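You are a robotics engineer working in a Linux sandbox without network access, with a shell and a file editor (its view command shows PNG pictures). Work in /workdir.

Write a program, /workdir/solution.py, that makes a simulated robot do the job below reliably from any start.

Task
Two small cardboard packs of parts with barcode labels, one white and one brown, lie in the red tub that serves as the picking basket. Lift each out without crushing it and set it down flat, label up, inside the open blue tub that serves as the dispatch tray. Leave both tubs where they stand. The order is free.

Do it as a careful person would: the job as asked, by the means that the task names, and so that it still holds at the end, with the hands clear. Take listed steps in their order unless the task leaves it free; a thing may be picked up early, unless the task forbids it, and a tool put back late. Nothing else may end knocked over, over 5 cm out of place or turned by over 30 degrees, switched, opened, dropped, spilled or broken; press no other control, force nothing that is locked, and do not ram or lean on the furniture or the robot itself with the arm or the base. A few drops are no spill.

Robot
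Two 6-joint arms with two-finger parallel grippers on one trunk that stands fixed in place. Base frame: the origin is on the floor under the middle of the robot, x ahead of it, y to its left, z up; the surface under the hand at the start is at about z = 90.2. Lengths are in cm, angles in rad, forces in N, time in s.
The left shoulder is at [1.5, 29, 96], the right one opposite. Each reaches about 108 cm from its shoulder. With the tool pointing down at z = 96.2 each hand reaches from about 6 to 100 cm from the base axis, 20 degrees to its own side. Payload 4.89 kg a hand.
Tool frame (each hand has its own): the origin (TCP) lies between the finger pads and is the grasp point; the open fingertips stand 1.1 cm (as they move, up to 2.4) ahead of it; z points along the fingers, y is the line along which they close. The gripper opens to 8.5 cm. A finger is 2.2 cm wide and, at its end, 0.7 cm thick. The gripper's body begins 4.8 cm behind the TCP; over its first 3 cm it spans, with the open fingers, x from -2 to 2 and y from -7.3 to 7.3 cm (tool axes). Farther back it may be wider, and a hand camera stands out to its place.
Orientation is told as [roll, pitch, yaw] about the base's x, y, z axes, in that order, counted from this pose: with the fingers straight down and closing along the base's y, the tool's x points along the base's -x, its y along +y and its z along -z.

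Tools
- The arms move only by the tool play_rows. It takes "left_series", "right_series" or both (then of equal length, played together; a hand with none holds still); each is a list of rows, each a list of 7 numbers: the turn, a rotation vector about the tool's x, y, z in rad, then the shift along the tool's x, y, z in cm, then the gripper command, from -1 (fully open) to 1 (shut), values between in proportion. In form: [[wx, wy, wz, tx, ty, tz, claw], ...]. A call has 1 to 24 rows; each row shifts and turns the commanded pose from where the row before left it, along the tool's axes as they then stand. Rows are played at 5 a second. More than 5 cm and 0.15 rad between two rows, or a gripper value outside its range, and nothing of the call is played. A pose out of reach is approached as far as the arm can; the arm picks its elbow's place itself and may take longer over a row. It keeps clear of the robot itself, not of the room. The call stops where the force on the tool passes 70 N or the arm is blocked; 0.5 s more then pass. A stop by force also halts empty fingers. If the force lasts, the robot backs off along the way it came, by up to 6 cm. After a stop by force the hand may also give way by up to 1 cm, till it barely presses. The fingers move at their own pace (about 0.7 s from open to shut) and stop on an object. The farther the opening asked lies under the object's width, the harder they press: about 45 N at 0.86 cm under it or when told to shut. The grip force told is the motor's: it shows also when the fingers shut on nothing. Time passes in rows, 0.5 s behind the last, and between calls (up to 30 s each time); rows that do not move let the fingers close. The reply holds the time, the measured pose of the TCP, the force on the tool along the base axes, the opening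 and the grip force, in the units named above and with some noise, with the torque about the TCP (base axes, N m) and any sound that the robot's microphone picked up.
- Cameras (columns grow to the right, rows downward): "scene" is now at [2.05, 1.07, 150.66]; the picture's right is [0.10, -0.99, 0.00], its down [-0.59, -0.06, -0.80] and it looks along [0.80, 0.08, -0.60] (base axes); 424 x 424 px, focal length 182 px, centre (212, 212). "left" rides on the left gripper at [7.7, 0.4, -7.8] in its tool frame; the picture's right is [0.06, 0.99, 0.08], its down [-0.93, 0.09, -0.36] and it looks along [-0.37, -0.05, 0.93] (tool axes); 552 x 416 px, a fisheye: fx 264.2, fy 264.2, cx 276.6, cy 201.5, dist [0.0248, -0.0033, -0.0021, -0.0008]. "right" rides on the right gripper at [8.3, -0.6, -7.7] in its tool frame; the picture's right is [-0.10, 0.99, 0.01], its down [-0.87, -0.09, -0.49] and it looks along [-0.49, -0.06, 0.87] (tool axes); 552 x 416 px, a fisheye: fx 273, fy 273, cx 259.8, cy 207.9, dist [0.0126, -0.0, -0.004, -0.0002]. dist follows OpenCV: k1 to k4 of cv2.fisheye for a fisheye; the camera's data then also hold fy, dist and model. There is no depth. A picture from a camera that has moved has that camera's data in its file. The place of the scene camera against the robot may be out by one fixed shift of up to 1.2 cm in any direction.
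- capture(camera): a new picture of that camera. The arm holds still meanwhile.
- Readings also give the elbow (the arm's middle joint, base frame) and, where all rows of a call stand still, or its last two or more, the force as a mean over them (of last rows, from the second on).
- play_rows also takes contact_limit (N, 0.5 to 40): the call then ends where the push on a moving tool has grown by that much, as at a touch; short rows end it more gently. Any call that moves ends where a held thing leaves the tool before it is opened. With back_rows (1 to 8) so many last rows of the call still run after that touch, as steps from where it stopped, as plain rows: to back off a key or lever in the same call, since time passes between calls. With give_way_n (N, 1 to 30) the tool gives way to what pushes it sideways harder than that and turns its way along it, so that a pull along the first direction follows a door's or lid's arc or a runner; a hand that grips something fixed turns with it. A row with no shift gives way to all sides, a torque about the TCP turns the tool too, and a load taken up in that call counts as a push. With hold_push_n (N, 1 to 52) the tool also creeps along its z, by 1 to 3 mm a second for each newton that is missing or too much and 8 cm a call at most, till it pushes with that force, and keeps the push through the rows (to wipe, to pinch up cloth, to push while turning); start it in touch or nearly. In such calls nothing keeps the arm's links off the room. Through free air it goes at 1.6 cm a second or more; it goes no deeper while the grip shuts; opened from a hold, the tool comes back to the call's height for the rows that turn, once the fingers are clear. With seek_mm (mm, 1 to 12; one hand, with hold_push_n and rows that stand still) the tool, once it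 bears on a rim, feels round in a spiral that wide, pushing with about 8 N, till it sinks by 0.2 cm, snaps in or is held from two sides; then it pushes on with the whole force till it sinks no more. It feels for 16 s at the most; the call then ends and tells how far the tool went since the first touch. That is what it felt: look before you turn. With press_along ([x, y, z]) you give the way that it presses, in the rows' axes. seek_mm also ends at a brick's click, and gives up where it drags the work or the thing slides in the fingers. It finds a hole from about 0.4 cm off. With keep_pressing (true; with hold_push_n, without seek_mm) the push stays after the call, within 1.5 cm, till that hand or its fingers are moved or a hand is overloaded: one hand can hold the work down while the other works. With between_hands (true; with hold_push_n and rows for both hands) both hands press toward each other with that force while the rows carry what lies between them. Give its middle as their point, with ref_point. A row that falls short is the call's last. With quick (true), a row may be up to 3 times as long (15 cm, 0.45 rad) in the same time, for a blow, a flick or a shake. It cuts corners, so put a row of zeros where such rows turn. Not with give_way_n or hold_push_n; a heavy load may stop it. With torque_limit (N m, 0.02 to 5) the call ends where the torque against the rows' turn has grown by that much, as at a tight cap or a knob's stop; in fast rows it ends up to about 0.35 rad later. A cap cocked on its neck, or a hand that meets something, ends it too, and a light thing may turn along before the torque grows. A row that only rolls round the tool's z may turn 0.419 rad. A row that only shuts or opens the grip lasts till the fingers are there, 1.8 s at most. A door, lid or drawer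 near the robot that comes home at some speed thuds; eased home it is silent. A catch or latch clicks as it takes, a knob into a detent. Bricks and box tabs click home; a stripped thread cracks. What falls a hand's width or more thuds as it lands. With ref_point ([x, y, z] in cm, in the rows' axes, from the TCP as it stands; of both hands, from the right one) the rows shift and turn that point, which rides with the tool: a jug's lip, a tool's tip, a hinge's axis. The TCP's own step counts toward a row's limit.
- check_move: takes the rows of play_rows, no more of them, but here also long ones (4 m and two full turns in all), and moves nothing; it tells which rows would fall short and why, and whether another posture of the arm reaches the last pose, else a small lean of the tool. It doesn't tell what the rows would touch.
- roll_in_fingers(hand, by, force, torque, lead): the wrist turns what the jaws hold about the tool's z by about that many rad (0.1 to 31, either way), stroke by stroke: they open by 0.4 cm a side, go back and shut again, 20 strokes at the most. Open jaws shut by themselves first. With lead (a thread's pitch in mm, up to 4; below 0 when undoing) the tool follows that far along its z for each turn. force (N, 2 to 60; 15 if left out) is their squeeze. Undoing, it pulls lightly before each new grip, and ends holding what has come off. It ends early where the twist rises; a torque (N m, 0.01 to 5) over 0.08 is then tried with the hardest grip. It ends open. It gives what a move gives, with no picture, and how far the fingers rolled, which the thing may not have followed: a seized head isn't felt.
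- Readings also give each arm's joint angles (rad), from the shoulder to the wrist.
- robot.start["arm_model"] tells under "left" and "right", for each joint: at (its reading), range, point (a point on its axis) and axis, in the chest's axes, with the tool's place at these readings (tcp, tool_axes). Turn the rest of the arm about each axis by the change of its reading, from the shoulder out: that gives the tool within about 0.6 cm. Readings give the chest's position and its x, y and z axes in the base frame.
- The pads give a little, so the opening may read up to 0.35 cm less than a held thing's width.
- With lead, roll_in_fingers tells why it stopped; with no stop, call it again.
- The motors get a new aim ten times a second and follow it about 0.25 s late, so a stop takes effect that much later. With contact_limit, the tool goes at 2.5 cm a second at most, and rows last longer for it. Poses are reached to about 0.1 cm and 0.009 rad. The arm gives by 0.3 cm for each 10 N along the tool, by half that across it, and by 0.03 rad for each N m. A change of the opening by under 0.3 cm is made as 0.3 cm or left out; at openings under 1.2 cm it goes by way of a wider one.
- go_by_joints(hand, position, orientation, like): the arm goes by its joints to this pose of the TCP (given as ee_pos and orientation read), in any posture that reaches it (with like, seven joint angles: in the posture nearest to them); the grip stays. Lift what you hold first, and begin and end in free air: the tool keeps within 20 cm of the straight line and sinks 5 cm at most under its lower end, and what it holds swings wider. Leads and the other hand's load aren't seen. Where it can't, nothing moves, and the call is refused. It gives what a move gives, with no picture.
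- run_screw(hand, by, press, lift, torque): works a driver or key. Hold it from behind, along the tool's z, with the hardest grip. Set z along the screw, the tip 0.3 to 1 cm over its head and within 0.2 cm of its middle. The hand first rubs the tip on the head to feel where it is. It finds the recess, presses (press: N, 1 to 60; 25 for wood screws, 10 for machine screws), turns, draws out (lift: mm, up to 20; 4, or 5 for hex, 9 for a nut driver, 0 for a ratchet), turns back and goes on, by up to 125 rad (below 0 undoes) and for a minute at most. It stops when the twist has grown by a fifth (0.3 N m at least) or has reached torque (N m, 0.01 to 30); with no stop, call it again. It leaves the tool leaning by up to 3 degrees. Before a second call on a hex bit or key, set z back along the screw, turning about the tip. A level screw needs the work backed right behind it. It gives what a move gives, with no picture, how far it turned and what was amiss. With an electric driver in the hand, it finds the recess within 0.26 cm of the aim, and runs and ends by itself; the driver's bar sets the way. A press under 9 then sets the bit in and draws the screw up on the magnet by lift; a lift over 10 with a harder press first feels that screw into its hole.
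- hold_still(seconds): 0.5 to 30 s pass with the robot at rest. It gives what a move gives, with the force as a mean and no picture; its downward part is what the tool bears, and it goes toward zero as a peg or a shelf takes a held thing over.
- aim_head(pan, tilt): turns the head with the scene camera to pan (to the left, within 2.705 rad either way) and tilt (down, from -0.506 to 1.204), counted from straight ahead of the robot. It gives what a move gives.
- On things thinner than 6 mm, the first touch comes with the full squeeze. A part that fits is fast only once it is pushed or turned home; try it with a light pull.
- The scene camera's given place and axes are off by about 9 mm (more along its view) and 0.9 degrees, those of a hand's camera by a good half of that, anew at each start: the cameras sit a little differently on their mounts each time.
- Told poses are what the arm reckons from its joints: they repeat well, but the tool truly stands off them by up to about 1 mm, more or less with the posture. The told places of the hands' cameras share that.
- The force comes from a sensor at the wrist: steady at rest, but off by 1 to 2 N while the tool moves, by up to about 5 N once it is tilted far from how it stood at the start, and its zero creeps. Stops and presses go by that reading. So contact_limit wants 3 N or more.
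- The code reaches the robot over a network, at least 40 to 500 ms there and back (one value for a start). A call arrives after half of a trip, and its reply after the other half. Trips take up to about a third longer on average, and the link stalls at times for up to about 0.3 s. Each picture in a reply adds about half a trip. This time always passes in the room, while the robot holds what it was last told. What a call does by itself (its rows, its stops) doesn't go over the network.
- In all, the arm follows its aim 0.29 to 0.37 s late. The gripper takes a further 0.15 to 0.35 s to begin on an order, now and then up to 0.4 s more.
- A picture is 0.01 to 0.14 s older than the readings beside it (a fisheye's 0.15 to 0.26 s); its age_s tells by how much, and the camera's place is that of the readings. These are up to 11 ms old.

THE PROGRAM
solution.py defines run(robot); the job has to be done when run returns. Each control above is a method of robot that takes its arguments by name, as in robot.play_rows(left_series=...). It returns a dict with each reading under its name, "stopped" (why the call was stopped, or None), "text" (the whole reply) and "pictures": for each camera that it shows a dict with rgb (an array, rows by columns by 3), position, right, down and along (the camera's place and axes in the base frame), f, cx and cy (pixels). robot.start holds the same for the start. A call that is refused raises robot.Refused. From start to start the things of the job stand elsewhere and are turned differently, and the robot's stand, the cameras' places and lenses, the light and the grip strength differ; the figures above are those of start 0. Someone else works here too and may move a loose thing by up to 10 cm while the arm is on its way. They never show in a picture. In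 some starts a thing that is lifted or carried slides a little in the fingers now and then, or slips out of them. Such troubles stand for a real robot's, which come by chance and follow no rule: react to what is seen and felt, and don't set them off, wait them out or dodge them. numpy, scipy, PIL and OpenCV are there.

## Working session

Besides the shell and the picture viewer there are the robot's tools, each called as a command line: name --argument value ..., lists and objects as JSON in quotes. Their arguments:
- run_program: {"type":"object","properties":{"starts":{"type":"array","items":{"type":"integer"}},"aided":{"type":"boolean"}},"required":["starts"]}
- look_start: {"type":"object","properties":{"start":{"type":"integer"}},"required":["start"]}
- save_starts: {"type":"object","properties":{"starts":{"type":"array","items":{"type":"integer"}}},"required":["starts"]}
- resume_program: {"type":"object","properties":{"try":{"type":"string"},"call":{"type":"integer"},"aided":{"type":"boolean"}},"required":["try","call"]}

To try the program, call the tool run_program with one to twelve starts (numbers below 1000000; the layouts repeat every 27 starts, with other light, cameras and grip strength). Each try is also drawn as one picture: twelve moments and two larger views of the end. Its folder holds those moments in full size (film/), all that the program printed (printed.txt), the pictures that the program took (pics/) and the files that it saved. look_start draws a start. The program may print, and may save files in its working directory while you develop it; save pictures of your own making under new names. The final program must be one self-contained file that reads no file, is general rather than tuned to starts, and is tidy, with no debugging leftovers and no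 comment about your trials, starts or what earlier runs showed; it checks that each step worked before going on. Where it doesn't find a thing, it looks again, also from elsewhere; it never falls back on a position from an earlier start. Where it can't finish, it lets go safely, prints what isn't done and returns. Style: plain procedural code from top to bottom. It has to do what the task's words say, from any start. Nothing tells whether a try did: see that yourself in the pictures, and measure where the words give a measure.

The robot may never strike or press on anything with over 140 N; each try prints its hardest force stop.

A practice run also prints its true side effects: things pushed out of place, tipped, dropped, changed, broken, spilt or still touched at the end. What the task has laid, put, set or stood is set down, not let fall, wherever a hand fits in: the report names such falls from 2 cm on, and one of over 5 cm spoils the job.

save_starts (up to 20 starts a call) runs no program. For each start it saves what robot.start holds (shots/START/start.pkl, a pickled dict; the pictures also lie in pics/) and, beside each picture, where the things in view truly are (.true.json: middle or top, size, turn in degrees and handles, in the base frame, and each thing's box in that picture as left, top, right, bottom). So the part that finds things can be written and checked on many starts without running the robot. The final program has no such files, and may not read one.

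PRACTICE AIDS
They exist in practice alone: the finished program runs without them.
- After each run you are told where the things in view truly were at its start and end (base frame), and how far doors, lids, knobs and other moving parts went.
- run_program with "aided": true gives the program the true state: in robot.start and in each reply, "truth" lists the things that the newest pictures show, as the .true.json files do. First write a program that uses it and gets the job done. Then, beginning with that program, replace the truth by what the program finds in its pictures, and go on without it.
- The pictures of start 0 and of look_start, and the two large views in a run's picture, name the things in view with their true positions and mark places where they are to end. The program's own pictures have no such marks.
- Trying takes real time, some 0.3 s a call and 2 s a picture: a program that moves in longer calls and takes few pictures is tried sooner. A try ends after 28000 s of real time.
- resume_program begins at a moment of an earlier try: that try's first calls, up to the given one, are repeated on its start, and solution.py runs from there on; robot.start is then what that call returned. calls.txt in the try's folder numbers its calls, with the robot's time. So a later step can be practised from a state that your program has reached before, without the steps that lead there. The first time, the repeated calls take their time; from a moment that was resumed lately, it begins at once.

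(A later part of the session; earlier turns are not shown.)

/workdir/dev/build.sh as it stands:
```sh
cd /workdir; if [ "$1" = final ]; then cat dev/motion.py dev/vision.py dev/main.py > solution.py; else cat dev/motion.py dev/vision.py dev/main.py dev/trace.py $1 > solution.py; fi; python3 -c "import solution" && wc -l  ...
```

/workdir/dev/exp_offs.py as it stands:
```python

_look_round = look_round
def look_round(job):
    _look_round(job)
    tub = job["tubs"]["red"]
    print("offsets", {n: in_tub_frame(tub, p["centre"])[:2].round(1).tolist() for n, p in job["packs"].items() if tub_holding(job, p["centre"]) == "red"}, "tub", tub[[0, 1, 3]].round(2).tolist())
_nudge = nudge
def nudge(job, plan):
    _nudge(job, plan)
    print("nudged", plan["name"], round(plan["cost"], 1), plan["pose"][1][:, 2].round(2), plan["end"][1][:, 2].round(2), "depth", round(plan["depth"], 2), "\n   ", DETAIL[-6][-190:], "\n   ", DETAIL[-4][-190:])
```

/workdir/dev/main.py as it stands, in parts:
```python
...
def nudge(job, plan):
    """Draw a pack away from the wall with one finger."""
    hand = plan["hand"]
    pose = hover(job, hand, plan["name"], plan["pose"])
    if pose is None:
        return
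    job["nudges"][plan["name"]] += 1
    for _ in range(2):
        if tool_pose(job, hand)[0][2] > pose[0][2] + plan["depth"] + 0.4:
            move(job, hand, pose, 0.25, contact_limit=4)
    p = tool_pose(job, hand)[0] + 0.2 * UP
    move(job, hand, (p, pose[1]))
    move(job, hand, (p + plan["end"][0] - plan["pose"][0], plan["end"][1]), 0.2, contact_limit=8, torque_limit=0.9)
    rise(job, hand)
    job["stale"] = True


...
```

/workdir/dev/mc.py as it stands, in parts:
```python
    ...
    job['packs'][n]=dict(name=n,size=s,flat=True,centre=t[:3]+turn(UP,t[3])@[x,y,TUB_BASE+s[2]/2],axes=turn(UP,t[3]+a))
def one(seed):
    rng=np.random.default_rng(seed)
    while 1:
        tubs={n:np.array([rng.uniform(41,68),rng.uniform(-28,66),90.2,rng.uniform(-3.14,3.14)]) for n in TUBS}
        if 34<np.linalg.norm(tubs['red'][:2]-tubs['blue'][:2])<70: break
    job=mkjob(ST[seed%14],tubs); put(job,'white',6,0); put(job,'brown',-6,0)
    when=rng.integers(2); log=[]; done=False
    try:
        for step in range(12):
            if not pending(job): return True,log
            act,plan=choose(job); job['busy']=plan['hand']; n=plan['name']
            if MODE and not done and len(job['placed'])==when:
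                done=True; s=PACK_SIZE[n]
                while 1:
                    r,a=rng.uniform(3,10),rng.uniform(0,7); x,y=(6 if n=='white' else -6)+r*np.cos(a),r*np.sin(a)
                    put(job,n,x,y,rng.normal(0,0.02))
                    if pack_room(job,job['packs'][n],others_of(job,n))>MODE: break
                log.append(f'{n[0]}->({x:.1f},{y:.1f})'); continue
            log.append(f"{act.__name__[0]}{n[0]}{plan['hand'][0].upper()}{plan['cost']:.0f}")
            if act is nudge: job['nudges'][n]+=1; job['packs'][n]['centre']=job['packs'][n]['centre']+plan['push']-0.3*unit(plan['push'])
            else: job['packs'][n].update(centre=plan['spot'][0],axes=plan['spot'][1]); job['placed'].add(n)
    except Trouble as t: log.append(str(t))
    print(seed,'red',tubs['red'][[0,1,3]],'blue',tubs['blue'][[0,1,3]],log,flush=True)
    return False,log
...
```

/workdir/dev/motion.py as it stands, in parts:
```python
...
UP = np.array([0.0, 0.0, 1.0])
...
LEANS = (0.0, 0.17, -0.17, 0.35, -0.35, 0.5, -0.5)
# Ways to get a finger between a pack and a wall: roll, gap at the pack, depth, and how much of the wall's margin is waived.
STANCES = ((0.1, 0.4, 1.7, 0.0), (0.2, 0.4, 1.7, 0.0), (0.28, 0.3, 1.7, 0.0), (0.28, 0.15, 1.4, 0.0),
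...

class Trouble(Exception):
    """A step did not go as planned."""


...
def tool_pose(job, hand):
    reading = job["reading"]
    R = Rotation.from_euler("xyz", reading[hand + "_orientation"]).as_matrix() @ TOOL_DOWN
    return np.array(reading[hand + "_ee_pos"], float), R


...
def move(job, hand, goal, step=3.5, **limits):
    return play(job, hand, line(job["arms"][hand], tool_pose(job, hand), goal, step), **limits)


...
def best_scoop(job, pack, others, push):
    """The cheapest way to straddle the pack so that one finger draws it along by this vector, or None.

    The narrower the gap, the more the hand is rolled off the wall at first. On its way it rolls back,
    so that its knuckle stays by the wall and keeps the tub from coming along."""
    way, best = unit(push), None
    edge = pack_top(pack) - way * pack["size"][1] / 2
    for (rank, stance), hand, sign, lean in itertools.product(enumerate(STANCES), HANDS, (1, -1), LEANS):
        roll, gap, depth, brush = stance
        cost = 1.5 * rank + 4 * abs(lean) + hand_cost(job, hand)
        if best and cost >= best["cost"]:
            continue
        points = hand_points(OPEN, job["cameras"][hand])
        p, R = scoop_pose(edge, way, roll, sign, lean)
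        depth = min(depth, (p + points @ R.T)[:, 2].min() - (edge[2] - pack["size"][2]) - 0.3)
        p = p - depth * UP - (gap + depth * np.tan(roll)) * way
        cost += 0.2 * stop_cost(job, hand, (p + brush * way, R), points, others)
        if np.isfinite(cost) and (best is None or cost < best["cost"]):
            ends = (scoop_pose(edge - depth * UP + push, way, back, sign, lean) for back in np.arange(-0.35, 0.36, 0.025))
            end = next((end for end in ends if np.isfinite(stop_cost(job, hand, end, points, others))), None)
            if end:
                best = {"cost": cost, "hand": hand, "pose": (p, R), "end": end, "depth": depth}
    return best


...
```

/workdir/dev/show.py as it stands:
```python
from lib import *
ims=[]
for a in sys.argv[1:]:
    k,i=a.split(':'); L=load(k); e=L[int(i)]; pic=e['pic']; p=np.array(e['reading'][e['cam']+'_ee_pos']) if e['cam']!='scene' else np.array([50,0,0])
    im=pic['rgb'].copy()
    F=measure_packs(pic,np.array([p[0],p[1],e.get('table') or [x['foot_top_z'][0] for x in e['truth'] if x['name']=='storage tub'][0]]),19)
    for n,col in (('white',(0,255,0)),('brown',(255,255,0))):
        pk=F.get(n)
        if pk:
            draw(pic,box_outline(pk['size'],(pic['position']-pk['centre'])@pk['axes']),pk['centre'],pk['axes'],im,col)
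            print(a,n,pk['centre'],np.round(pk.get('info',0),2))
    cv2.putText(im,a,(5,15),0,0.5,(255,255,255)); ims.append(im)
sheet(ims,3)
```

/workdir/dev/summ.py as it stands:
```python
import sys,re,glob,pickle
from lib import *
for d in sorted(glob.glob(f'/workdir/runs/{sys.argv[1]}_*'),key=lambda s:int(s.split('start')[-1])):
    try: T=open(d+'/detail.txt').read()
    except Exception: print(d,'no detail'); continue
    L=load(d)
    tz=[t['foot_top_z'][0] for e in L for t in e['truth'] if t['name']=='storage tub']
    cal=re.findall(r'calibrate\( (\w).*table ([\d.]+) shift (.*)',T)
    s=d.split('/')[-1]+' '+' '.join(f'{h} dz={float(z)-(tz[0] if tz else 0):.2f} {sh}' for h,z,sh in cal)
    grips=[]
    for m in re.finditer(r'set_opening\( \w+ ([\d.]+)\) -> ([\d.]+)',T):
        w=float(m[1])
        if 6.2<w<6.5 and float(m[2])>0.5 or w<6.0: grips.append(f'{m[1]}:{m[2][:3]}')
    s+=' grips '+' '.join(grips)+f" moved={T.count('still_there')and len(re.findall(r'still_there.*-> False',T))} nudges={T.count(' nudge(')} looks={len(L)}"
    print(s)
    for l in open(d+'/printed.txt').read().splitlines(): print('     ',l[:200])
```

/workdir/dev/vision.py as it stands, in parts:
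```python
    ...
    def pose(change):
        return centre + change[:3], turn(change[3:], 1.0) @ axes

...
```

resume_program --try "013_start4" --call 49 --aided true

```text
start 4: the program ran to its end; ended at 518 s after 210 calls; force stops 0; side effects: none; picture: runs/019_start4/film.png
truly, at the start (base frame, cm): o-rings box middle [61.0, -22.9, 93.1], turned 104.0 degrees; tub blue top [53.2, 42.8, 90.6], turned 124.0 degrees; cup hooks box middle [58.2, -11.2, 92.9], turned 104.0 degrees; storage tub middle [52.9, 43.2, 97.4], turned 124.0 degrees; storage tub middle [59.5, -16.5, 97.4], turned 104.0 degrees
truly, at the end (base frame, cm): o-rings box middle [56.7, 38.0, 93.1], turned 124.0 degrees; tub blue top [53.2, 42.8, 90.6], turned 124.0 degrees; cup hooks box middle [50.1, 47.7, 92.9], turned 124.0 degrees; storage tub middle [52.9, 43.2, 97.4], turned 124.0 degrees; kraft paper roll middle [66.8, -66.8, 102.3], turned 128.0 degrees
0.94] [-0.22 -0.05 -0.97] depth 1.12 
    > stopped in row 21 (left hand): the force on the tool changed by as much as was asked; the commanded pose now l | [62.92, -10.14, 94.57] F=[0.6, 0.1, 1.1] T=[0.0, -0.02, -0.03] w=8.53 g=0.7 
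     190.9 move( left ([59.51, -11.01, 97.17],[-0.22, -0.05, -0.97]) 0.20) -> None | [59.51, -11.02, 97.24] F=[-0.6, 0.3, 0.5] T=[0.0, -0.12, 0.01] w=8.47 g=0.4
offsets {'white': [6.1, -5.2], 'brown': [-6.1, 5.4]} tub [60.15, -16.88, 1.79]
nudged white 14.5 [ 0.32  0.08 -0.94] [-0.22 -0.05 -0.97] depth 1.12 
    -> stopped in row 21 (left hand): the force on the tool changed by as much as was asked; the commanded pose now l | [63.28, -9.96, 94.53] F=[0.7, -0.2, 0.9] T=[0.06, 0.0, -0.02] w=8.53 g=0.7 
     228.0 move( left ([59.86, -10.79, 97.13],[-0.22, -0.05, -0.97]) 0.20) -> None | [59.88, -10.76, 97.16] F=[0.0, 0.5, 1.5] T=[-0.02, -0.12, 0.02] w=8.53 g=0.2
offsets {'white': [6.1, -5.1], 'brown': [-6.1, 5.3]} tub [60.42, -16.76, 1.78]
nudged white 13.8 [ 0.33  0.07 -0.94] [-0.22 -0.05 -0.97] depth 1.12 
    > stopped in row 21 (left hand): the force on the tool changed by as much as was asked; the commanded pose now l | [63.66, -9.91, 94.47] F=[0.4, 0.4, 0.2] T=[-0.02, 0.05, -0.01] w=8.47 g=0.5 
     265.1 move( left ([60.23, -10.7, 97.07],[-0.22, -0.05, -0.97]) 0.20) -> None | [60.24, -10.63, 97.2] F=[-0.5, 1.0, 2.0] T=[-0.07, -0.23, 0.05] w=8.53 g=1.2
offsets {'white': [6.1, -5.1], 'brown': [-6.1, 5.3]} tub [60.75, -16.61, 1.77]
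nudged white 13.2 [ 0.33  0.07 -0.94] [-0.24 -0.05 -0.97] depth 1.12 
    ) -> stopped in row 22 (left hand): the force on the tool changed by as much as was asked; the commanded pose now l | [63.97, -9.84, 94.16] F=[0.9, 0.0, 0.0] T=[0.02, 0.04, 0.0] w=8.47 g=0.3 
     339.6 move( left ([60.59, -10.59, 96.86],[-0.24, -0.05, -0.97]) 0.20) -> None | [60.56, -10.54, 96.9] F=[-0.5, 0.6, -0.1] T=[-0.05, -0.11, 0.03] w=8.47 g=0.8
offsets {'white': [6.0, -1.3], 'brown': [-6.1, 5.3]} tub [61.03, -16.53, 1.76]
nudged brown 17.0 [-0.29 -0.23 -0.93] [ 0.27 -0.12 -0.95] depth 1.3 
     stopped in row 21 (left hand): the force on the tool changed by as much as was asked; the commanded pose now l | [57.68, -23.17, 94.59] F=[-1.1, 0.4, 0.3] T=[-0.04, -0.2, 0.07] w=8.47 g=0.1 
     377.0 move( left ([61.16, -22.49, 97.29],[0.27, -0.12, -0.95]) 0.20) -> None | [61.09, -22.49, 97.31] F=[0.1, 0.1, -0.4] T=[-0.03, 0.02, -0.02] w=8.47 g=0.1
offsets {'white': [6.0, -1.3], 'brown': [-6.1, 1.5]} tub [60.69, -16.7, 1.75]
```

```bash
cd /workdir; head -18 runs/018_start13/printed.txt | cut -c1-260; grep -n "0.25) ->\|calibrate" runs/018_start13/detail.txt | cut -c1-330 | sed 's/the force on the tool changed by as much as was asked; the commanded pose now//'; grep -n "look(" runs/018_start13/detail.txt | sed -n 11,14p | cut -c1-220
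```

```text
offsets {'white': [6.1, 4.8], 'brown': [-5.4, 5.5]} tub [55.02, 3.46, 1.66]
nudged white 11.4 [-0.33 -0.02 -0.94] [ 0.27  0.02 -0.96] depth 1.12 
    > stopped in row 3 (left hand): the force on the tool changed by as much as was asked; the commanded pose now li | [50.13, 9.09, 94.61] F=[0.2, 0.0, -0.4] T=[-0.01, -0.12, 0.02] w=8.51 g=0.1 
     196.7 move( left ([53.53, 9.34, 97.4],[0.27, 0.02, -0.96]) 0.20) -> None | [53.55, 9.33, 97.45] F=[0.2, 0.4, -0.3] T=[-0.07, 0.01, -0.03] w=8.51 g=0.1
offsets {'white': [6.0, 4.8], 'brown': [-5.4, 5.5]} tub [54.96, 3.45, 1.66]
nudged white 11.5 [-0.33 -0.03 -0.94] [ 0.27  0.02 -0.96] depth 1.12 
    stopped in row 3 (left hand): the force on the tool changed by as much as was asked; the commanded pose now li | [50.04, 9.02, 94.43] F=[-0.1, -0.2, -0.5] T=[0.04, -0.02, -0.02] w=8.51 g=0.7 
     236.8 move( left ([53.44, 9.28, 97.22],[0.27, 0.02, -0.96]) 0.20) -> None | [53.42, 9.3, 97.23] F=[0.2, 0.3, -0.3] T=[-0.04, -0.01, -0.02] w=8.51 g=0.0
offsets {'white': [6.0, 4.8], 'brown': [-5.4, 5.5]} tub [54.89, 3.48, 1.67]
nudged white 11.4 [-0.33 -0.03 -0.94] [ 0.27  0.02 -0.96] depth 1.12 
     -> stopped in row 18 (left hand): the force on the tool changed by as much as was asked; the commanded pose now l | [49.97, 9.04, 94.11] F=[0.5, 0.0, -0.2] T=[0.02, -0.07, 0.0] w=8.51 g=0.1 
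     276.2 move( left ([53.37, 9.32, 96.9],[0.27, 0.02, -0.96]) 0.20) -> None | [53.38, 9.36, 96.96] F=[0.2, 0.1, -1.1] T=[-0.02, -0.04, -0.04] w=8.51 g=0.1
offsets {'white': [6.0, 4.8], 'brown': [-5.4, 5.5]} tub [54.81, 3.52, 1.67]
nudged white 11.4 [-0.33 -0.03 -0.94] [ 0.27  0.02 -0.96] depth 1.12 
    5) -> stopped in row 5 (left hand): the force on the tool changed by as much as was asked; the commanded pose now li | [49.89, 9.06, 93.57] F=[0.6, -0.1, 0.2] T=[0.01, 0.0, 0.0] w=8.51 g=0.1 
     315.9 move( left ([53.29, 9.34, 96.36],[0.27, 0.02, -0.96]) 0.20) -> None | [53.29, 9.33, 96.43] F=[0.3, 0.0, -0.4] T=[-0.03, -0.02, -0.04] w=8.51 g=0.1
offsets {'white': [6.1, 4.8], 'brown': [-5.4, 5.5]} tub [54.66, 3.51, 1.68]
nudged brown 18.1 [-0.33 -0.03 -0.94] [ 0.22  0.02 -0.97] depth 1.3 
26: 157.8 calibrate( left brown@[49.9, -2.93, 93.0] yaw 94.4 up [0.0, 0.0, 1.0]) -> None table 89.30 shift [-0.07, 0.55, 0.37]
47: 189.1 move( left ([50.11, 9.06, 92.6],[-0.33, -0.02, -0.94]) 0.25) -> stopped in row 16 (left hand):  l | [50.14, 9.1, 94.63] F=[0.4, 0.3, -0.8] T=[0.0, -0.11, 0.0] w=8.51 g=0.2
48: 190.4 move( left ([50.11, 9.06, 92.6],[-0.33, -0.02, -0.94]) 0.25) -> stopped in row 3 (left hand):  li | [50.13, 9.09, 94.61] F=[0.2, 0.0, -0.4] T=[-0.01, -0.12, 0.02] w=8.51 g=0.1
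74: 229.1 move( left ([50.03, 9.07, 92.6],[-0.33, -0.03, -0.94]) 0.25) -> stopped in row 16 (left hand):  l | [50.07, 9.06, 94.56] F=[0.3, -0.3, -0.4] T=[0.05, -0.04, -0.01] w=8.51 g=0.0
75: 230.5 move( left ([50.03, 9.07, 92.6],[-0.33, -0.03, -0.94]) 0.25) -> stopped in row 3 (left hand):  li | [50.04, 9.02, 94.43] F=[-0.1, -0.2, -0.5] T=[0.04, -0.02, -0.02] w=8.51 g=0.7
101: 269.9 move( left ([49.93, 9.08, 92.6],[-0.33, -0.03, -0.94]) 0.25) -> stopped in row 18 (left hand):  l | [49.97, 9.04, 94.11] F=[0.5, 0.0, -0.2] T=[0.02, -0.07, 0.0] w=8.51 g=0.1
127: 307.8 move( left ([49.83, 9.06, 92.6],[-0.33, -0.03, -0.94]) 0.25) -> stopped in row 18 (left hand):  l | [49.88, 9.08, 94.2] F=[0.1, -0.1, -0.2] T=[0.02, -0.04, 0.0] w=8.51 g=0.0
128: 309.6 move( left ([49.83, 9.06, 92.6],[-0.33, -0.03, -0.94]) 0.25) -> stopped in row 5 (left hand):  li | [49.89, 9.06, 93.57] F=[0.6, -0.1, 0.2] T=[0.01, 0.0, 0.0] w=8.51 g=0.1
154: 345.5 move( left ([50.6, -2.21, 92.92],[-0.33, -0.03, -0.94]) 0.25) -> stopped in row 6 (left hand):  li | [50.65, -2.21, 97.18] F=[0.8, 0.3, 0.1] T=[0.0, -0.04, -0.03] w=8.51 g=0.0
155: 347.4 move( left ([50.6, -2.21, 92.92],[-0.33, -0.03, -0.94]) 0.25) -> stopped in row 5 (left hand):  li | [50.64, -2.22, 96.5] F=[-0.1, 0.3, -0.2] T=[-0.03, -0.06, 0.0] w=8.51 g=0.1
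181: 389.1 move( left ([50.44, -2.26, 92.92],[-0.33, -0.03, -0.94]) 0.25) -> stopped in row 5 (left hand):  li | [50.46, -2.38, 97.58] F=[0.4, 0.0, 0.0] T=[0.01, -0.01, -0.02] w=8.51 g=0.0
182: 391.6 move( left ([50.44, -2.26, 92.92],[-0.33, -0.03, -0.94]) 0.25) -> stopped in row 9 (left hand):  li | [50.43, -2.29, 96.09] F=[-0.2, -0.4, -0.3] T=[0.06, -0.05, -0.03] w=8.51 g=0.2
208: 433.4 move( left ([50.21, -2.31, 92.92],[-0.33, -0.03, -0.94]) 0.25) -> stopped in row 7 (left hand):  li | [50.27, -2.33, 97.18] F=[0.5, -0.1, -0.2] T=[0.05, -0.1, -0.02] w=8.51 g=0.1
209: 434.7 move( left ([50.21, -2.31, 92.92],[-0.33, -0.03, -0.94]) 0.25) -> stopped in row 3 (left hand):  li | [50.26, -2.34, 97.15] F=[0.2, 0.0, 0.3] T=[0.02, -0.04, -0.02] w=8.51 g=0.0
235: 476.6 move( left ([50.12, -2.32, 92.92],[-0.33, -0.02, -0.94]) 0.25) -> stopped in row 7 (left hand):  li | [50.19, -2.31, 97.18] F=[1.2, 0.1, -0.1] T=[0.03, -0.03, -0.03] w=8.51 g=0.1
236: 478.0 move( left ([50.12, -2.32, 92.92],[-0.33, -0.02, -0.94]) 0.25) -> stopped in row 3 (left hand):  li | [50.16, -2.33, 97.1] F=[-0.4, -0.1, -0.2] T=[0.01, -0.07, -0.03] w=8.51 g=0.1
38: 178.2 look( left) -> pic #10 brown[49.9, -2.4, 92.1]/95.0/0 white[49.5, 9.1, 91.8]/95.0/0 tub[54.9, 4.0, 96.3]/95.0/0
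42: 182.7 look( left) -> pic #11 brown[49.9, -2.4, 92.1]/95.0/0 white[49.5, 9.1, 91.8]/95.0/0 tub[54.9, 4.0, 96.3]/95.0/0 tub[51.6, 52.0, 96.3]/4.0/0
55: 204.7 look( left) -> pic #12 brown[49.9, -2.4, 92.1]/95.0/0 white[49.5, 9.1, 91.8]/95.0/0 tub[51.6, 52.0, 96.3]/4.0/0
59: 211.3 look( left) -> pic #13 brown[49.9, -2.4, 92.1]/95.0/0 white[49.5, 9.1, 91.8]/95.0/0 tub[54.9, 4.0, 96.3]/95.0/0
```

```bash
cd /workdir/dev && python3 - <<'E'
m=open('motion.py').read()
a=m.index('# Ways to get a finger'); b=m.index('class Trouble')
m=m[:a]+'''# Ways to get a finger in between a pack and a wall: the hand's roll, the fingertip's distance from the pack,
# its depth under the pack's top, and how much nearer than usual it may come to the wall.
STANCES = ((0.1, 0.6, 1.7, 0.0), (0.2, 0.75, 1.7, 0.0), (0.28, 0.75, 1.7, 0.0), (0.28, 0.55, 1.4, 0.0),
           (0.34, 0.45, 1.2, 0.1), (0.34, 0.3, 0.9, 0.15), (0.34, 0.17, 0.7, 0.3), (0.34, 0.12, 0.7, 0.9))


'''+m[b:]
m=m.replace("p = p - depth * UP - (gap + depth * np.tan(roll)) * way","p = p - depth * UP - gap * way")
open('motion.py','w').write(m)
s=open('main.py').read()
s=s.replace('''    p = tool_pose(job, hand)[0] + 0.2 * UP
    move(job, hand, (p, pose[1]))
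    move(job, hand, (p + plan["end"][0] - plan["pose"][0], plan["end"][1]), 0.2, contact_limit=8, torque_limit=0.9)
''','''    end = tool_pose(job, hand)[0] + plan["end"][0] - plan["pose"][0], plan["end"][1]
    move(job, hand, end, 0.2, contact_limit=8, torque_limit=0.9)
''')
open('main.py','w').write(s)
E
sed -i 's/DETAIL\[-6\]\[-190:\]/DETAIL[-5][:75] + DETAIL[-5].split("|")[-1]/; s/, "\\n   ", DETAIL\[-4\]\[-190:\]/, DETAIL[-4].split("->")[1][:20]/' exp_offs.py; cd ..; sh dev/build.sh dev/exp_offs.py
```

```text
1106 solution.py
```

resume_program --try "013_start13" --call 49 --aided true

```text
start 13: the program ran to its end; ended at 435 s after 152 calls; force stops 0; side effects: none; picture: runs/020_start13/film.png
truly, at the start (base frame, cm): o-rings box middle [55.5, -2.5, 92.1], turned 95.0 degrees; tub blue top [51.1, 51.9, 89.6], turned 4.0 degrees; cup hooks box middle [54.4, 9.5, 91.8], turned 95.0 degrees; storage tub middle [51.6, 52.0, 96.3], turned 4.0 degrees; storage tub middle [54.9, 4.0, 96.3], turned 95.0 degrees
truly, at the end (base frame, cm): o-rings box middle [44.6, 51.6, 92.1], turned 4.0 degrees; tub blue top [51.1, 51.9, 89.6], turned 4.0 degrees; cup hooks box middle [57.1, 52.4, 91.8], turned 4.0 degrees; storage tub middle [51.6, 52.0, 96.3], turned 4.0 degrees; kraft paper roll middle [51.6, -59.3, 101.3], turned 35.0 degrees
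offsets {'white': [6.1, 4.8], 'brown': [-5.4, 5.5]} tub [54.99, 3.43, 1.66]
nudged white 12.4 [-0.33 -0.03 -0.94] [ 0.27  0.02 -0.96] depth 0.7 
     188.2 move( left ([50.43, 9.07, 92.99],[-0.33, -0.03, -0.94]) 0.25) -> Non [50.4, 9.1, 92.94] F=[-1.2, 0.0, 0.9] T=[0.01, -0.1, 0.03] w=8.51 g=0.1  None | [53.47, 9.27
offsets {'white': [5.9, 1.5], 'brown': [-5.4, 5.5]} tub [54.97, 3.45, 1.66]
nudged brown 19.4 [-0.33 -0.03 -0.94] [ 0.22  0.02 -0.97] depth 0.7 
     226.2 move( left ([51.24, -2.19, 93.49],[-0.33, -0.03, -0.94]) 0.25) -> st [51.26, -2.24, 94.01] F=[-0.4, 0.0, 1.0] T=[-0.01, -0.04, -0.02] w=8.51 g=0.6  None | [54.28, -1.9
offsets {'white': [5.9, 1.5], 'brown': [-5.4, 5.3]} tub [54.99, 3.44, 1.66]
nudged brown 16.2 [-0.33 -0.02 -0.94] [ 0.25  0.02 -0.97] depth 0.7 
     271.3 move( left ([51.44, -2.16, 93.49],[-0.33, -0.02, -0.94]) 0.25) -> No [51.36, -2.12, 93.46] F=[-1.5, -0.4, 1.2] T=[0.04, -0.08, -0.03] w=8.51 g=0.6  None | [54.53, -1.9
offsets {'white': [5.9, 1.5], 'brown': [-5.6, 1.9]} tub [54.99, 3.46, 1.66]
```

resume_program --try "013_start4" --call 49 --aided true

```text
start 4: the program ran to its end; ended at 428 s after 168 calls; force stops 0; side effects: none; picture: runs/021_start4/film.png
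truly, at the start (base frame, cm): o-rings box middle [61.0, -22.9, 93.1], turned 104.0 degrees; tub blue top [53.2, 42.8, 90.6], turned 124.0 degrees; cup hooks box middle [58.2, -11.2, 92.9], turned 104.0 degrees; storage tub middle [52.9, 43.2, 97.4], turned 124.0 degrees; storage tub middle [59.5, -16.5, 97.4], turned 104.0 degrees
truly, at the end (base frame, cm): o-rings box middle [56.6, 38.0, 93.1], turned 124.0 degrees; tub blue top [53.2, 42.8, 90.6], turned 124.0 degrees; cup hooks box middle [50.1, 47.7, 92.9], turned 124.0 degrees; storage tub middle [52.9, 43.2, 97.4], turned 124.0 degrees; kraft paper roll middle [66.8, -66.8, 102.3], turned 128.0 degrees
offsets {'white': [6.1, -5.2], 'brown': [-6.1, 5.3]} tub [59.82, -17.0, 1.8]
nudged white 16.2 [ 0.32  0.08 -0.94] [-0.22 -0.06 -0.97] depth 0.7 
     172.6 move( left ([62.56, -10.18, 94.1],[0.32, 0.08, -0.94]) 0.25) -> stop [62.55, -10.17, 94.58] F=[0.3, -0.4, 1.3] T=[0.06, 0.02, -0.01] w=8.47 g=0.1  None | [59.58, -10.
offsets {'white': [6.0, -4.2], 'brown': [-6.1, 5.3]} tub [59.46, -17.09, 1.82]
nudged white 7.5 [ 0.32  0.09 -0.94] [-0.31 -0.09 -0.95] depth 1.12 
     208.8 move( left ([61.4, -10.42, 93.68],[0.32, 0.09, -0.94]) 0.25) -> None [61.43, -10.42, 93.81] F=[0.3, -0.4, 0.3] T=[0.05, 0.06, 0.02] w=8.47 g=0.0  None | [58.3, -11.2
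offsets {'white': [6.0, -0.7], 'brown': [-6.1, 5.4]} tub [59.44, -17.13, 1.82]
nudged brown 18.2 [-0.28 -0.24 -0.93] [ 0.28 -0.1  -0.95] depth 0.7 
     246.1 move( left ([56.93, -23.86, 94.58],[-0.28, -0.24, -0.93]) 0.25) -> N [56.93, -23.83, 94.72] F=[-1.1, 0.5, 1.3] T=[-0.1, -0.08, 0.07] w=8.53 g=0.9  None | [59.96, -23.
offsets {'white': [6.0, -0.7], 'brown': [-6.2, 1.8]} tub [59.47, -17.1, 1.82]
nudged brown 0.9 [-0.1  -0.02 -1.  ] [ 0.34  0.07 -0.94] depth 1.7 
     283.3 move( left ([59.93, -23.52, 94.65],[-0.1, -0.02, -1.0]) 0.25) -> Non [59.95, -23.5, 94.65] F=[-0.7, 0.2, 0.0] T=[-0.03, -0.11, 0.04] w=8.47 g=0.0  None | [61.77, -23.
offsets {'white': [6.0, -0.7], 'brown': [-6.3, -0.1]} tub [59.45, -17.1, 1.82]
```

```bash
cd /workdir/dev; sed -i "s/job\['packs'\]\[n\]\['centre'\]+plan\['push'\]-0.3\*unit(plan\['push'\])/job['packs'][n]['centre']+PUSH(plan,job['packs'][n])/" mc.py; python3 - <<'E'
s=open('mc.py').read()
s=s.replace("def one(seed):","""def PUSH(plan,pack):
    d=(plan['end'][0]-plan['pose'][0])@pack['axes'][:,1]
    return np.sign(d)*(3.2 if abs(d)>2.6 else 1.8)*pack['axes'][:,1]
def one(seed):""")
open('mc.py','w').write(s)
E
(OMP_NUM_THREADS=1 nohup python3 mc.py 0.3 500 > /tmp/mc.txt 2>&1 &)
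```

```text
(no output)
```

run_program --starts '[54,55,56,57,58,59,33,34,35,36,37,38]' --aided true

```text
start 54: the program ran to its end; ended at 182 s after 102 calls; force stops 0; side effects: none; picture: runs/022_start54/film.png
truly, at the start (base frame, cm): o-rings box middle [56.0, -28.0, 93.0], turned 81.0 degrees; tub blue top [66.1, 22.9, 90.5], turned -28.0 degrees; cup hooks box middle [57.8, -16.1, 92.7], turned 81.0 degrees; storage tub middle [57.0, -21.6, 97.2], turned 81.0 degrees; storage tub middle [66.6, 22.6, 97.2], turned -28.0 degrees
truly, at the end (base frame, cm): o-rings box middle [60.9, 25.8, 93.0], turned -28.0 degrees; tub blue top [66.1, 22.9, 90.5], turned -28.0 degrees; cup hooks box middle [71.7, 20.2, 92.7], turned -27.0 degrees; storage tub middle [66.6, 22.6, 97.2], turned -28.0 degrees; kraft paper roll middle [52.4, -73.6, 102.2], turned 116.0 degrees; twine offcut middle [92.5, 29.7, 90.4]
offsets {'white': [6.0, -0.0], 'brown': [-5.9, 0.0]} tub [57.08, -22.21, 1.43]

start 55: the program ran to its end; ended at 205 s after 99 calls; force stops 0; side effects: none; picture: runs/022_start55/film.png
truly, at the start (base frame, cm): o-rings box middle [64.8, 42.1, 93.0], turned 112.0 degrees; tub blue top [52.5, -6.5, 90.5], turned 105.0 degrees; cup hooks box middle [60.4, 53.3, 92.7], turned 112.0 degrees; storage tub middle [62.4, 48.1, 97.2], turned 112.0 degrees; storage tub middle [52.3, -6.0, 97.2], turned 105.0 degrees
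truly, at the end (base frame, cm): o-rings box middle [54.0, -12.2, 93.0], turned 104.0 degrees; tub blue top [52.5, -6.5, 90.5], turned 105.0 degrees; cup hooks box middle [51.2, -1.0, 92.7], turned 104.0 degrees; storage tub middle [52.3, -6.0, 97.2], turned 105.0 degrees; kraft paper roll middle [56.2, -64.0, 102.2], turned 94.0 degrees
offsets {'white': [6.0, 0.1], 'brown': [-5.9, 0.1]} tub [62.63, 47.62, 1.94]

start 56: the program ran to its end; ended at 270 s after 125 calls; force stops 0; side effects: none; picture: runs/022_start56/film.png
truly, at the start (base frame, cm): o-rings box middle [64.7, -10.6, 92.4], turned 106.0 degrees; tub blue top [50.0, 37.5, 89.9], turned 77.0 degrees; cup hooks box middle [61.4, 1.0, 92.1], turned 106.0 degrees; storage tub middle [50.1, 37.9, 96.6], turned 77.0 degrees; storage tub middle [62.9, -4.3, 96.6], turned 106.0 degrees; kraft paper roll middle [70.2, -62.0, 101.6], turned 78.0 degrees
truly, at the end (base frame, cm): o-rings box middle [48.9, 31.5, 92.4], turned 77.0 degrees; tub blue top [50.0, 37.5, 89.9], turned 77.0 degrees; cup hooks box middle [51.6, 43.5, 92.1], turned 77.0 degrees; storage tub middle [50.1, 37.9, 96.6], turned 77.0 degrees; kraft paper roll middle [70.2, -62.0, 101.6], turned 78.0 degrees
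offsets {'white': [5.9, -0.0], 'brown': [-6.0, -0.0]} tub [63.08, -4.71, 1.85]
nudged white 8.2 [-0.32 -0.09 -0.94] [ 0.31  0.09 -0.95] depth 1.12 
     106.2 move( left ([58.78, -1.47, 92.92],[-0.32, -0.09, -0.94]) 0.25) -> No [58.73, -1.48, 92.9] F=[-0.9, 0.1, 0.8] T=[-0.05, -0.07, 0.03] w=8.52 g=0.1  None | [61.91, -0.6
offsets {'white': [4.1, 0.5], 'brown': [-5.9, -0.0]} tub [63.1, -4.75, 1.86]

start 57: the program ran to its end; ended at 321 s after 171 calls; force stops 0; side effects: none; picture: runs/022_start57/film.png
truly, at the start (base frame, cm): o-rings box middle [51.3, -4.9, 92.0], turned 100.0 degrees; tub blue top [42.3, 65.5, 89.5], turned 156.0 degrees; cup hooks box middle [49.2, 6.9, 91.8], turned 100.0 degrees; storage tub middle [50.2, 1.5, 96.3], turned 100.0 degrees; storage tub middle [41.8, 65.7, 96.3], turned 156.0 degrees
truly, at the end (base frame, cm): o-rings box middle [51.3, -4.9, 92.0], turned 100.0 degrees; cup hooks box middle [48.6, 8.7, 91.8], turned 99.0 degrees; storage tub middle [50.2, 1.5, 96.3], turned 100.0 degrees; kraft paper roll middle [63.5, -49.2, 101.2], turned 122.0 degrees
offsets {'white': [6.1, 0.1], 'brown': [-6.0, 0.0]} tub [50.23, 0.93, 1.74]
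nudged white 0.9 [-0.1  -0.02 -1.  ] [ 0.34  0.05 -0.94] depth 1.7 
      90.4 move( left ([46.99, 8.51, 93.15],[-0.1, -0.02, -1.0]) 0.25) -> None  [47.12, 8.55, 93.2] F=[0.3, -0.1, -0.1] T=[-0.01, 0.04, 0.02] w=8.51 g=0.1  None | [49.02, 8.8,
offsets {'white': [8.0, 0.3], 'brown': [-6.0, -0.0]} tub [50.25, 0.94, 1.74]
Trouble: the white pack is not where it was
offsets {'white': [8.0, 0.3], 'brown': [-6.0, 0.0]} tub [50.29, 0.95, 1.74]
Trouble: the white pack is not where it was
offsets {'white': [8.0, 0.3], 'brown': [-6.0, 0.0]} tub [50.24, 0.96, 1.74]
Trouble: the white pack is not where it was
offsets {'white': [8.0, 0.4], 'brown': [-6.0, 0.0]} tub [50.27, 0.97, 1.74]
Trouble: the white pack is not where it was
offsets {'white': [7.9, 0.4], 'brown': [-6.0, -0.0]} tub [50.26, 0.93, 1.74]
Trouble: the white pack is not where it was
offsets {'white': [8.0, 0.3], 'brown': [-6.0, 0.0]} tub [50.23, 0.94, 1.75]
Trouble: the white pack is not where it was
Not done: the white pack has not been set down label up in the blue tub.
Not done: the brown pack has not been set down label up in the blue tub.

start 58: the program ran to its end; ended at 246 s after 132 calls; force stops 0; side effects: none; picture: runs/022_start58/film.png
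truly, at the start (base frame, cm): o-rings box middle [61.0, -22.9, 93.1], turned 104.0 degrees; tub blue top [53.2, 42.8, 90.6], turned 124.0 degrees; cup hooks box middle [58.2, -11.2, 92.9], turned 104.0 degrees; storage tub middle [52.9, 43.2, 97.4], turned 124.0 degrees; storage tub middle [59.5, -16.5, 97.4], turned 104.0 degrees
truly, at the end (base frame, cm): o-rings box middle [56.8, 37.9, 93.1], turned 124.0 degrees; tub blue top [53.2, 42.8, 90.6], turned 124.0 degrees; cup hooks box middle [50.0, 47.6, 92.9], turned 124.0 degrees; storage tub middle [52.9, 43.2, 97.4], turned 124.0 degrees; kraft paper roll middle [66.8, -66.8, 102.3], turned 128.0 degrees
offsets {'white': [6.1, 0.1], 'brown': [-5.9, 0.0]} tub [59.7, -16.97, 1.81]
nudged white 0.4 [-0.1  -0.03 -1.  ] [ 0.33  0.09 -0.94] depth 1.7 
      90.7 move( left ([57.3, -13.67, 94.4],[-0.1, -0.03, -1.0]) 0.25) -> None  [57.18, -13.72, 94.45] F=[0.6, 0.4, 1.0] T=[-0.05, 0.08, 0.02] w=8.53 g=0.1  None | [59.06, -13.
offsets {'white': [3.9, 0.2], 'brown': [-5.9, 0.1]} tub [59.73, -16.98, 1.81]

start 59: the program ran to its end; ended at 194 s after 99 calls; force stops 0; side effects: none; picture: runs/022_start59/film.png
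truly, at the start (base frame, cm): o-rings box middle [56.1, -2.8, 93.4], turned 85.0 degrees; tub blue top [66.9, 59.7, 90.9], turned -16.0 degrees; cup hooks box middle [57.2, 9.1, 93.1], turned 85.0 degrees; storage tub middle [56.7, 3.6, 97.6], turned 85.0 degrees; storage tub middle [67.4, 59.6, 97.6], turned -16.0 degrees
truly, at the end (base frame, cm): o-rings box middle [61.3, 61.4, 93.4], turned -16.0 degrees; tub blue top [66.9, 59.7, 90.9], turned -16.0 degrees; cup hooks box middle [72.8, 58.2, 93.1], turned -16.0 degrees; storage tub middle [67.4, 59.6, 97.6], turned -16.0 degrees; kraft paper roll middle [70.9, -50.4, 102.6], turned 79.0 degrees
offsets {'white': [6.0, 0.0], 'brown': [-5.9, 0.0]} tub [56.57, 3.01, 1.49]

start 33: the program ran to its end; ended at 181 s after 96 calls; force stops 0; side effects: none; picture: runs/022_start33/film.png
truly, at the start (base frame, cm): o-rings box middle [47.6, -31.6, 92.3], turned 78.0 degrees; tub blue top [48.2, 8.7, 89.8], turned 21.0 degrees; cup hooks box middle [50.0, -19.9, 92.1], turned 78.0 degrees; storage tub middle [48.7, 8.9, 96.6], turned 21.0 degrees; storage tub middle [48.9, -25.3, 96.6], turned 78.0 degrees; kraft paper roll middle [52.7, -78.6, 101.5], turned 131.0 degrees
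truly, at the end (base frame, cm): o-rings box middle [42.5, 6.7, 92.3], turned 19.0 degrees; tub blue top [48.2, 8.7, 89.8], turned 21.0 degrees; cup hooks box middle [53.6, 10.6, 92.1], turned 20.0 degrees; storage tub middle [48.7, 8.9, 96.6], turned 21.0 degrees; storage tub middle [48.9, -25.3, 96.6], turned 78.0 degrees
offsets {'white': [6.0, -0.0], 'brown': [-6.0, -0.0]} tub [48.7, -25.79, 1.37]

start 34: the program ran to its end; ended at 183 s after 94 calls; force stops 0; side effects: none; picture: runs/022_start34/film.png
truly, at the start (base frame, cm): o-rings box middle [58.6, -21.0, 93.7], turned 78.0 degrees; tub blue top [48.9, 41.3, 91.2], turned -43.0 degrees; cup hooks box middle [61.0, -9.2, 93.4], turned 78.0 degrees; storage tub middle [59.9, -14.6, 97.9], turned 78.0 degrees; storage tub middle [49.3, 41.0, 97.9], turned -43.0 degrees
truly, at the end (base frame, cm): o-rings box middle [44.6, 45.4, 93.7], turned -44.0 degrees; tub blue top [48.9, 41.3, 91.2], turned -43.0 degrees; cup hooks box middle [52.9, 37.6, 93.4], turned -44.0 degrees; storage tub middle [49.3, 41.0, 97.9], turned -43.0 degrees
offsets {'white': [6.0, -0.1], 'brown': [-6.0, -0.0]} tub [59.81, -14.88, 1.36]

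start 35: the program ran to its end; ended at 241 s after 101 calls; force stops 0; side effects: none; picture: runs/022_start35/film.png
truly, at the start (base frame, cm): o-rings box middle [53.8, 43.7, 92.8], turned -33.0 degrees; tub blue top [60.8, -25.2, 90.3], turned -79.0 degrees; cup hooks box middle [63.9, 37.2, 92.5], turned -33.0 degrees; storage tub middle [59.3, 40.2, 97.0], turned -33.0 degrees; storage tub middle [60.9, -25.7, 97.0], turned -79.0 degrees
truly, at the end (base frame, cm): o-rings box middle [62.3, -31.0, 92.8], turned 101.0 degrees; tub blue top [60.8, -25.2, 90.3], turned -79.0 degrees; cup hooks box middle [59.9, -19.2, 92.5], turned 101.0 degrees; storage tub middle [60.9, -25.7, 97.0], turned -79.0 degrees
offsets {'white': [6.0, -0.0], 'brown': [-5.9, -0.0]} tub [58.87, 40.53, -0.57]

start 36: the program ran to its end; ended at 193 s after 99 calls; force stops 0; side effects: none; picture: runs/022_start36/film.png
truly, at the start (base frame, cm): o-rings box middle [51.6, 38.4, 92.9], turned 25.0 degrees; tub blue top [47.5, -4.6, 90.4], turned 108.0 degrees; cup hooks box middle [62.5, 43.5, 92.6], turned 25.0 degrees; storage tub middle [57.5, 41.2, 97.1], turned 25.0 degrees; storage tub middle [47.4, -4.1, 97.1], turned 108.0 degrees
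truly, at the end (base frame, cm): o-rings box middle [49.5, -10.6, 92.9], turned 108.0 degrees; tub blue top [47.5, -4.6, 90.4], turned 108.0 degrees; cup hooks box middle [46.0, 1.0, 92.6], turned 107.0 degrees; storage tub middle [47.4, -4.1, 97.1], turned 108.0 degrees; kraft paper roll middle [51.0, -54.5, 102.1], turned 58.0 degrees
offsets {'white': [6.0, -0.1], 'brown': [-5.9, 0.1]} tub [56.91, 40.79, 0.43]

start 37: the program ran to its end; ended at 179 s after 95 calls; force stops 0; side effects: none; picture: runs/022_start37/film.png
truly, at the start (base frame, cm): o-rings box middle [50.3, -22.7, 93.5], turned 103.0 degrees; tub blue top [58.3, 48.3, 91.0], turned 107.0 degrees; cup hooks box middle [47.6, -11.0, 93.3], turned 103.0 degrees; storage tub middle [48.9, -16.3, 97.8], turned 103.0 degrees; storage tub middle [58.2, 48.8, 97.8], turned 107.0 degrees
truly, at the end (base frame, cm): o-rings box middle [60.4, 42.3, 93.5], turned 107.0 degrees; tub blue top [58.3, 48.3, 91.0], turned 107.0 degrees; cup hooks box middle [56.8, 54.2, 93.3], turned 107.0 degrees; storage tub middle [58.2, 48.8, 97.8], turned 107.0 degrees; kraft paper roll middle [49.7, -75.9, 102.7], turned 45.0 degrees
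offsets {'white': [6.0, 0.0], 'brown': [-6.0, 0.0]} tub [49.08, -16.83, 1.8]

start 38: the program ran to its end; ended at 181 s after 96 calls; force stops 0; side effects: none; picture: runs/022_start38/film.png
truly, at the start (base frame, cm): o-rings box middle [50.8, 48.6, 92.6], turned -80.0 degrees; tub blue top [57.4, 2.9, 90.1], turned 88.0 degrees; cup hooks box middle [52.9, 36.8, 92.4], turned -80.0 degrees; storage tub middle [57.5, 3.4, 96.9], turned 88.0 degrees; storage tub middle [52.0, 42.2, 96.9], turned -80.0 degrees
truly, at the end (base frame, cm): o-rings box middle [57.1, -3.2, 92.6], turned 88.0 degrees; tub blue top [57.4, 2.9, 90.1], turned 88.0 degrees; cup hooks box middle [57.8, 9.0, 92.4], turned 87.0 degrees; storage tub middle [57.5, 3.4, 96.9], turned 88.0 degrees; kraft paper roll middle [64.7, -57.0, 101.8], turned 136.0 degrees
offsets {'white': [6.0, 0.1], 'brown': [-6.0, -0.0]} tub [51.83, 42.61, -1.41]
```

```bash
cd /workdir/dev; cat /tmp/mc.txt; python3 summ.py 022 | grep -v "^      "; grep -n "raised" -B8 ../runs/022_start57/detail.txt | head -24 | cut -c1-250; OMP_NUM_THREADS=1 python3 show.py $(grep "raised" -B3 ../runs/022_start57/detail.txt | grep -o "#[0-9]*" | head -1 | tr -d '#' | awk '{print "022_start57:"$1-2, "022_start57:"$1-1, "022_start57:"$1}')
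```

```text
1.0 nudged 0.816 multi 0.03
n [ 5.  9. 12. 14. 17.]
t [0. 1. 2. 3. 8.]
022_start33 r dz=0.04 [-0.52, -0.04, -0.04] grips 6.42:4.0 5.92:2.8 moved=0 nudges=0 looks=23
022_start34 l dz=-0.09 [-0.32, -0.11, -0.05] grips 6.42:2.2 5.92:2.0 moved=0 nudges=0 looks=23
022_start35 l dz=-0.06 [-0.02, 0.21, -0.14] grips 6.42:2.7 5.92:1.6 5.91:0.7 5.90:2.3 moved=0 nudges=0 looks=23
022_start36 l dz=-0.08 [0.38, 0.22, -0.06] grips 6.42:1.8 6.40:2.9 5.92:2.2 moved=0 nudges=0 looks=23
022_start37 l dz=0.01 [-0.04, -0.53, -0.2] grips 6.42:4.6 5.92:3.6 moved=0 nudges=0 looks=23
022_start38 l dz=0.05 [-0.31, 0.14, 0.17] grips 6.42:3.7 5.92:3.2 moved=0 nudges=0 looks=23
022_start54 l dz=-0.58 [-0.13, 0.45, -0.47] grips 6.42:1.7 6.41:0.8 6.40:2.4 5.92:1.7 5.91:1.0 5.90:2.5 moved=0 nudges=0 looks=23
022_start55 l dz=0.12 [-0.2, 0.77, 0.22] grips 6.42:2.2 5.92:1.7 5.91:0.9 5.90:3.5 moved=0 nudges=0 looks=23
022_start56 l dz=0.01 [0.03, -0.31, -0.06] grips 6.42:2.4 5.92:1.4 5.91:0.9 5.90:2.6 moved=1 nudges=1 looks=30
022_start57 l dz=0.18 [0.6, 0.79, 0.44] grips  moved=1 nudges=1 looks=45
022_start58 l dz=0.33 [-0.18, -0.12, 0.14] grips 6.42:1.5 6.41:1.3 6.40:2.1 5.92:0.9 5.91:0.1 5.90:1.7 5.89:1.2 5.88:2.4 moved=1 nudges=1 looks=30
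022_start59 l dz=-0.13 [-0.14, 0.18, -0.34] grips 6.42:3.0 5.92:1.7 5.91:0.9 5.90:4.2 moved=0 nudges=0 looks=23
78- 121.7 look( left) -> pic #18 brown[51.3, -4.9, 92.0]/100.0/0 white[48.6, 8.7, 91.8]/99.0/0 tub[50.2, 1.5, 96.3]/100.0/0
79- 121.7 measure_packs(pic [48.47, 8.8, 89.38] 15.00 [white@[48.47, 8.8, 91.93] yaw 99.7 up [0.0, 0.0, 1.0]]) -> {..} white@[48.42, 8.64, 92.01] yaw 99.2 up [-0.0, -0.0, 1.0] s=1.65
80- 121.7 still_there( left white 0.45) -> True 
81- 123.9 move( left ([48.42, 8.7, 97.98],[0.0, 0.0, -1.0]) 0.30) -> None | [48.42, 8.71, 97.97] F=[0.3, -0.2, 0.7] T=[0.02, 0.05, 0.02] w=8.51 g=0.2
82- 123.9 hover( left white ([48.54, 8.74, 92.68],[0.0, 0.0, -1.0])) -> ([48.42, 8.7, 92.68],[0.0, 0.0, -1.0]) 
83- 126.8 move( left ([48.42, 8.7, 92.68],[0.0, 0.0, -1.0]) 0.50) -> None | [48.4, 8.69, 92.66] F=[0.2, -0.1, -0.3] T=[-0.01, 0.02, 0.02] w=8.51 g=0.1
84- 128.0 look( left) -> pic #19 brown[51.3, -4.9, 92.0]/100.0/0 white[48.6, 8.7, 91.8]/99.0/0 tub[50.2, 1.5, 96.3]/100.0/0
85- 128.0 measure_packs(pic [48.42, 8.7, 89.38] 15.00 [white@[48.42, 8.7, 91.93] yaw 99.2 up [0.0, 0.0, 1.0]]) -> {..} 
86:   still_there raised the white pack is not where it was
87:   transfer raised the white pack is not where it was
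--
106- 159.6 look( left) -> pic #23 brown[51.3, -4.9, 92.0]/100.0/0 white[48.6, 8.7, 91.8]/99.0/0 tub[50.2, 1.5, 96.3]/100.0/0
107- 159.6 measure_packs(pic [48.5, 8.78, 89.38] 15.00 [white@[48.5, 8.78, 91.93] yaw 99.7 up [0.0, 0.0, 1.0]]) -> {..} white@[48.43, 8.61, 92.04] yaw 99.2 up [-0.0, -0.0, 1.0] s=1.63
108- 159.6 still_there( left white 0.45) -> True 
109- 161.9 move( left ([48.42, 8.69, 97.98],[0.0, 0.0, -1.0]) 0.30) -> None | [48.43, 8.67, 98.02] F=[0.7, -0.1, 0.9] T=[0.0, 0.09, 0.02] w=8.51 g=0.1
110- 161.9 hover( left white ([48.57, 8.77, 92.68],[0.0, 0.0, -1.0])) -> ([48.42, 8.69, 92.68],[0.0, 0.0, -1.0]) 
111- 164.9 move( left ([48.42, 8.69, 92.68],[0.0, 0.0, -1.0]) 0.50) -> None | [48.35, 8.65, 92.59] F=[0.2, 0.1, 0.6] T=[-0.02, 0.02, 0.01] w=8.51 g=0.0
112- 166.1 look( left) -> pic #24 brown[51.3, -4.9, 92.0]/100.0/0 white[48.6, 8.7, 91.8]/99.0/0 tub[50.2, 1.5, 96.3]/100.0/0
113- 166.1 measure_packs(pic [48.42, 8.69, 89.38] 15.00 [white@[48.42, 8.69, 91.93] yaw 99.2 up [0.0, 0.0, 1.0]]) -> {..} 
114:   still_there raised the white pack is not where it was
115:   transfer raised the white pack is not where it was
--
134- 195.9 look( left) -> pic #28 brown[51.3, -4.9, 92.0]/100.0/0 white[48.6, 8.7, 91.8]/99.0/0 tub[50.2, 1.5, 96.3]/100.0/0
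135- 195.9 measure_packs(pic [48.5, 8.84, 89.38] 15.00 [white@[48.5, 8.84, 91.93] yaw 99.1 up [0.0, 0.0, 1.0]]) -> {..} white@[48.45, 8.6, 92.0] yaw 99.1 up [-0.0, -0.0, 1.0] s=1.65
022_start57:17 white [48.48  8.8  91.93] 0
022_start57:17 brown [51.23 -4.85 92.13] 0
022_start57:18 white [48.42  8.64 92.01] 0
```

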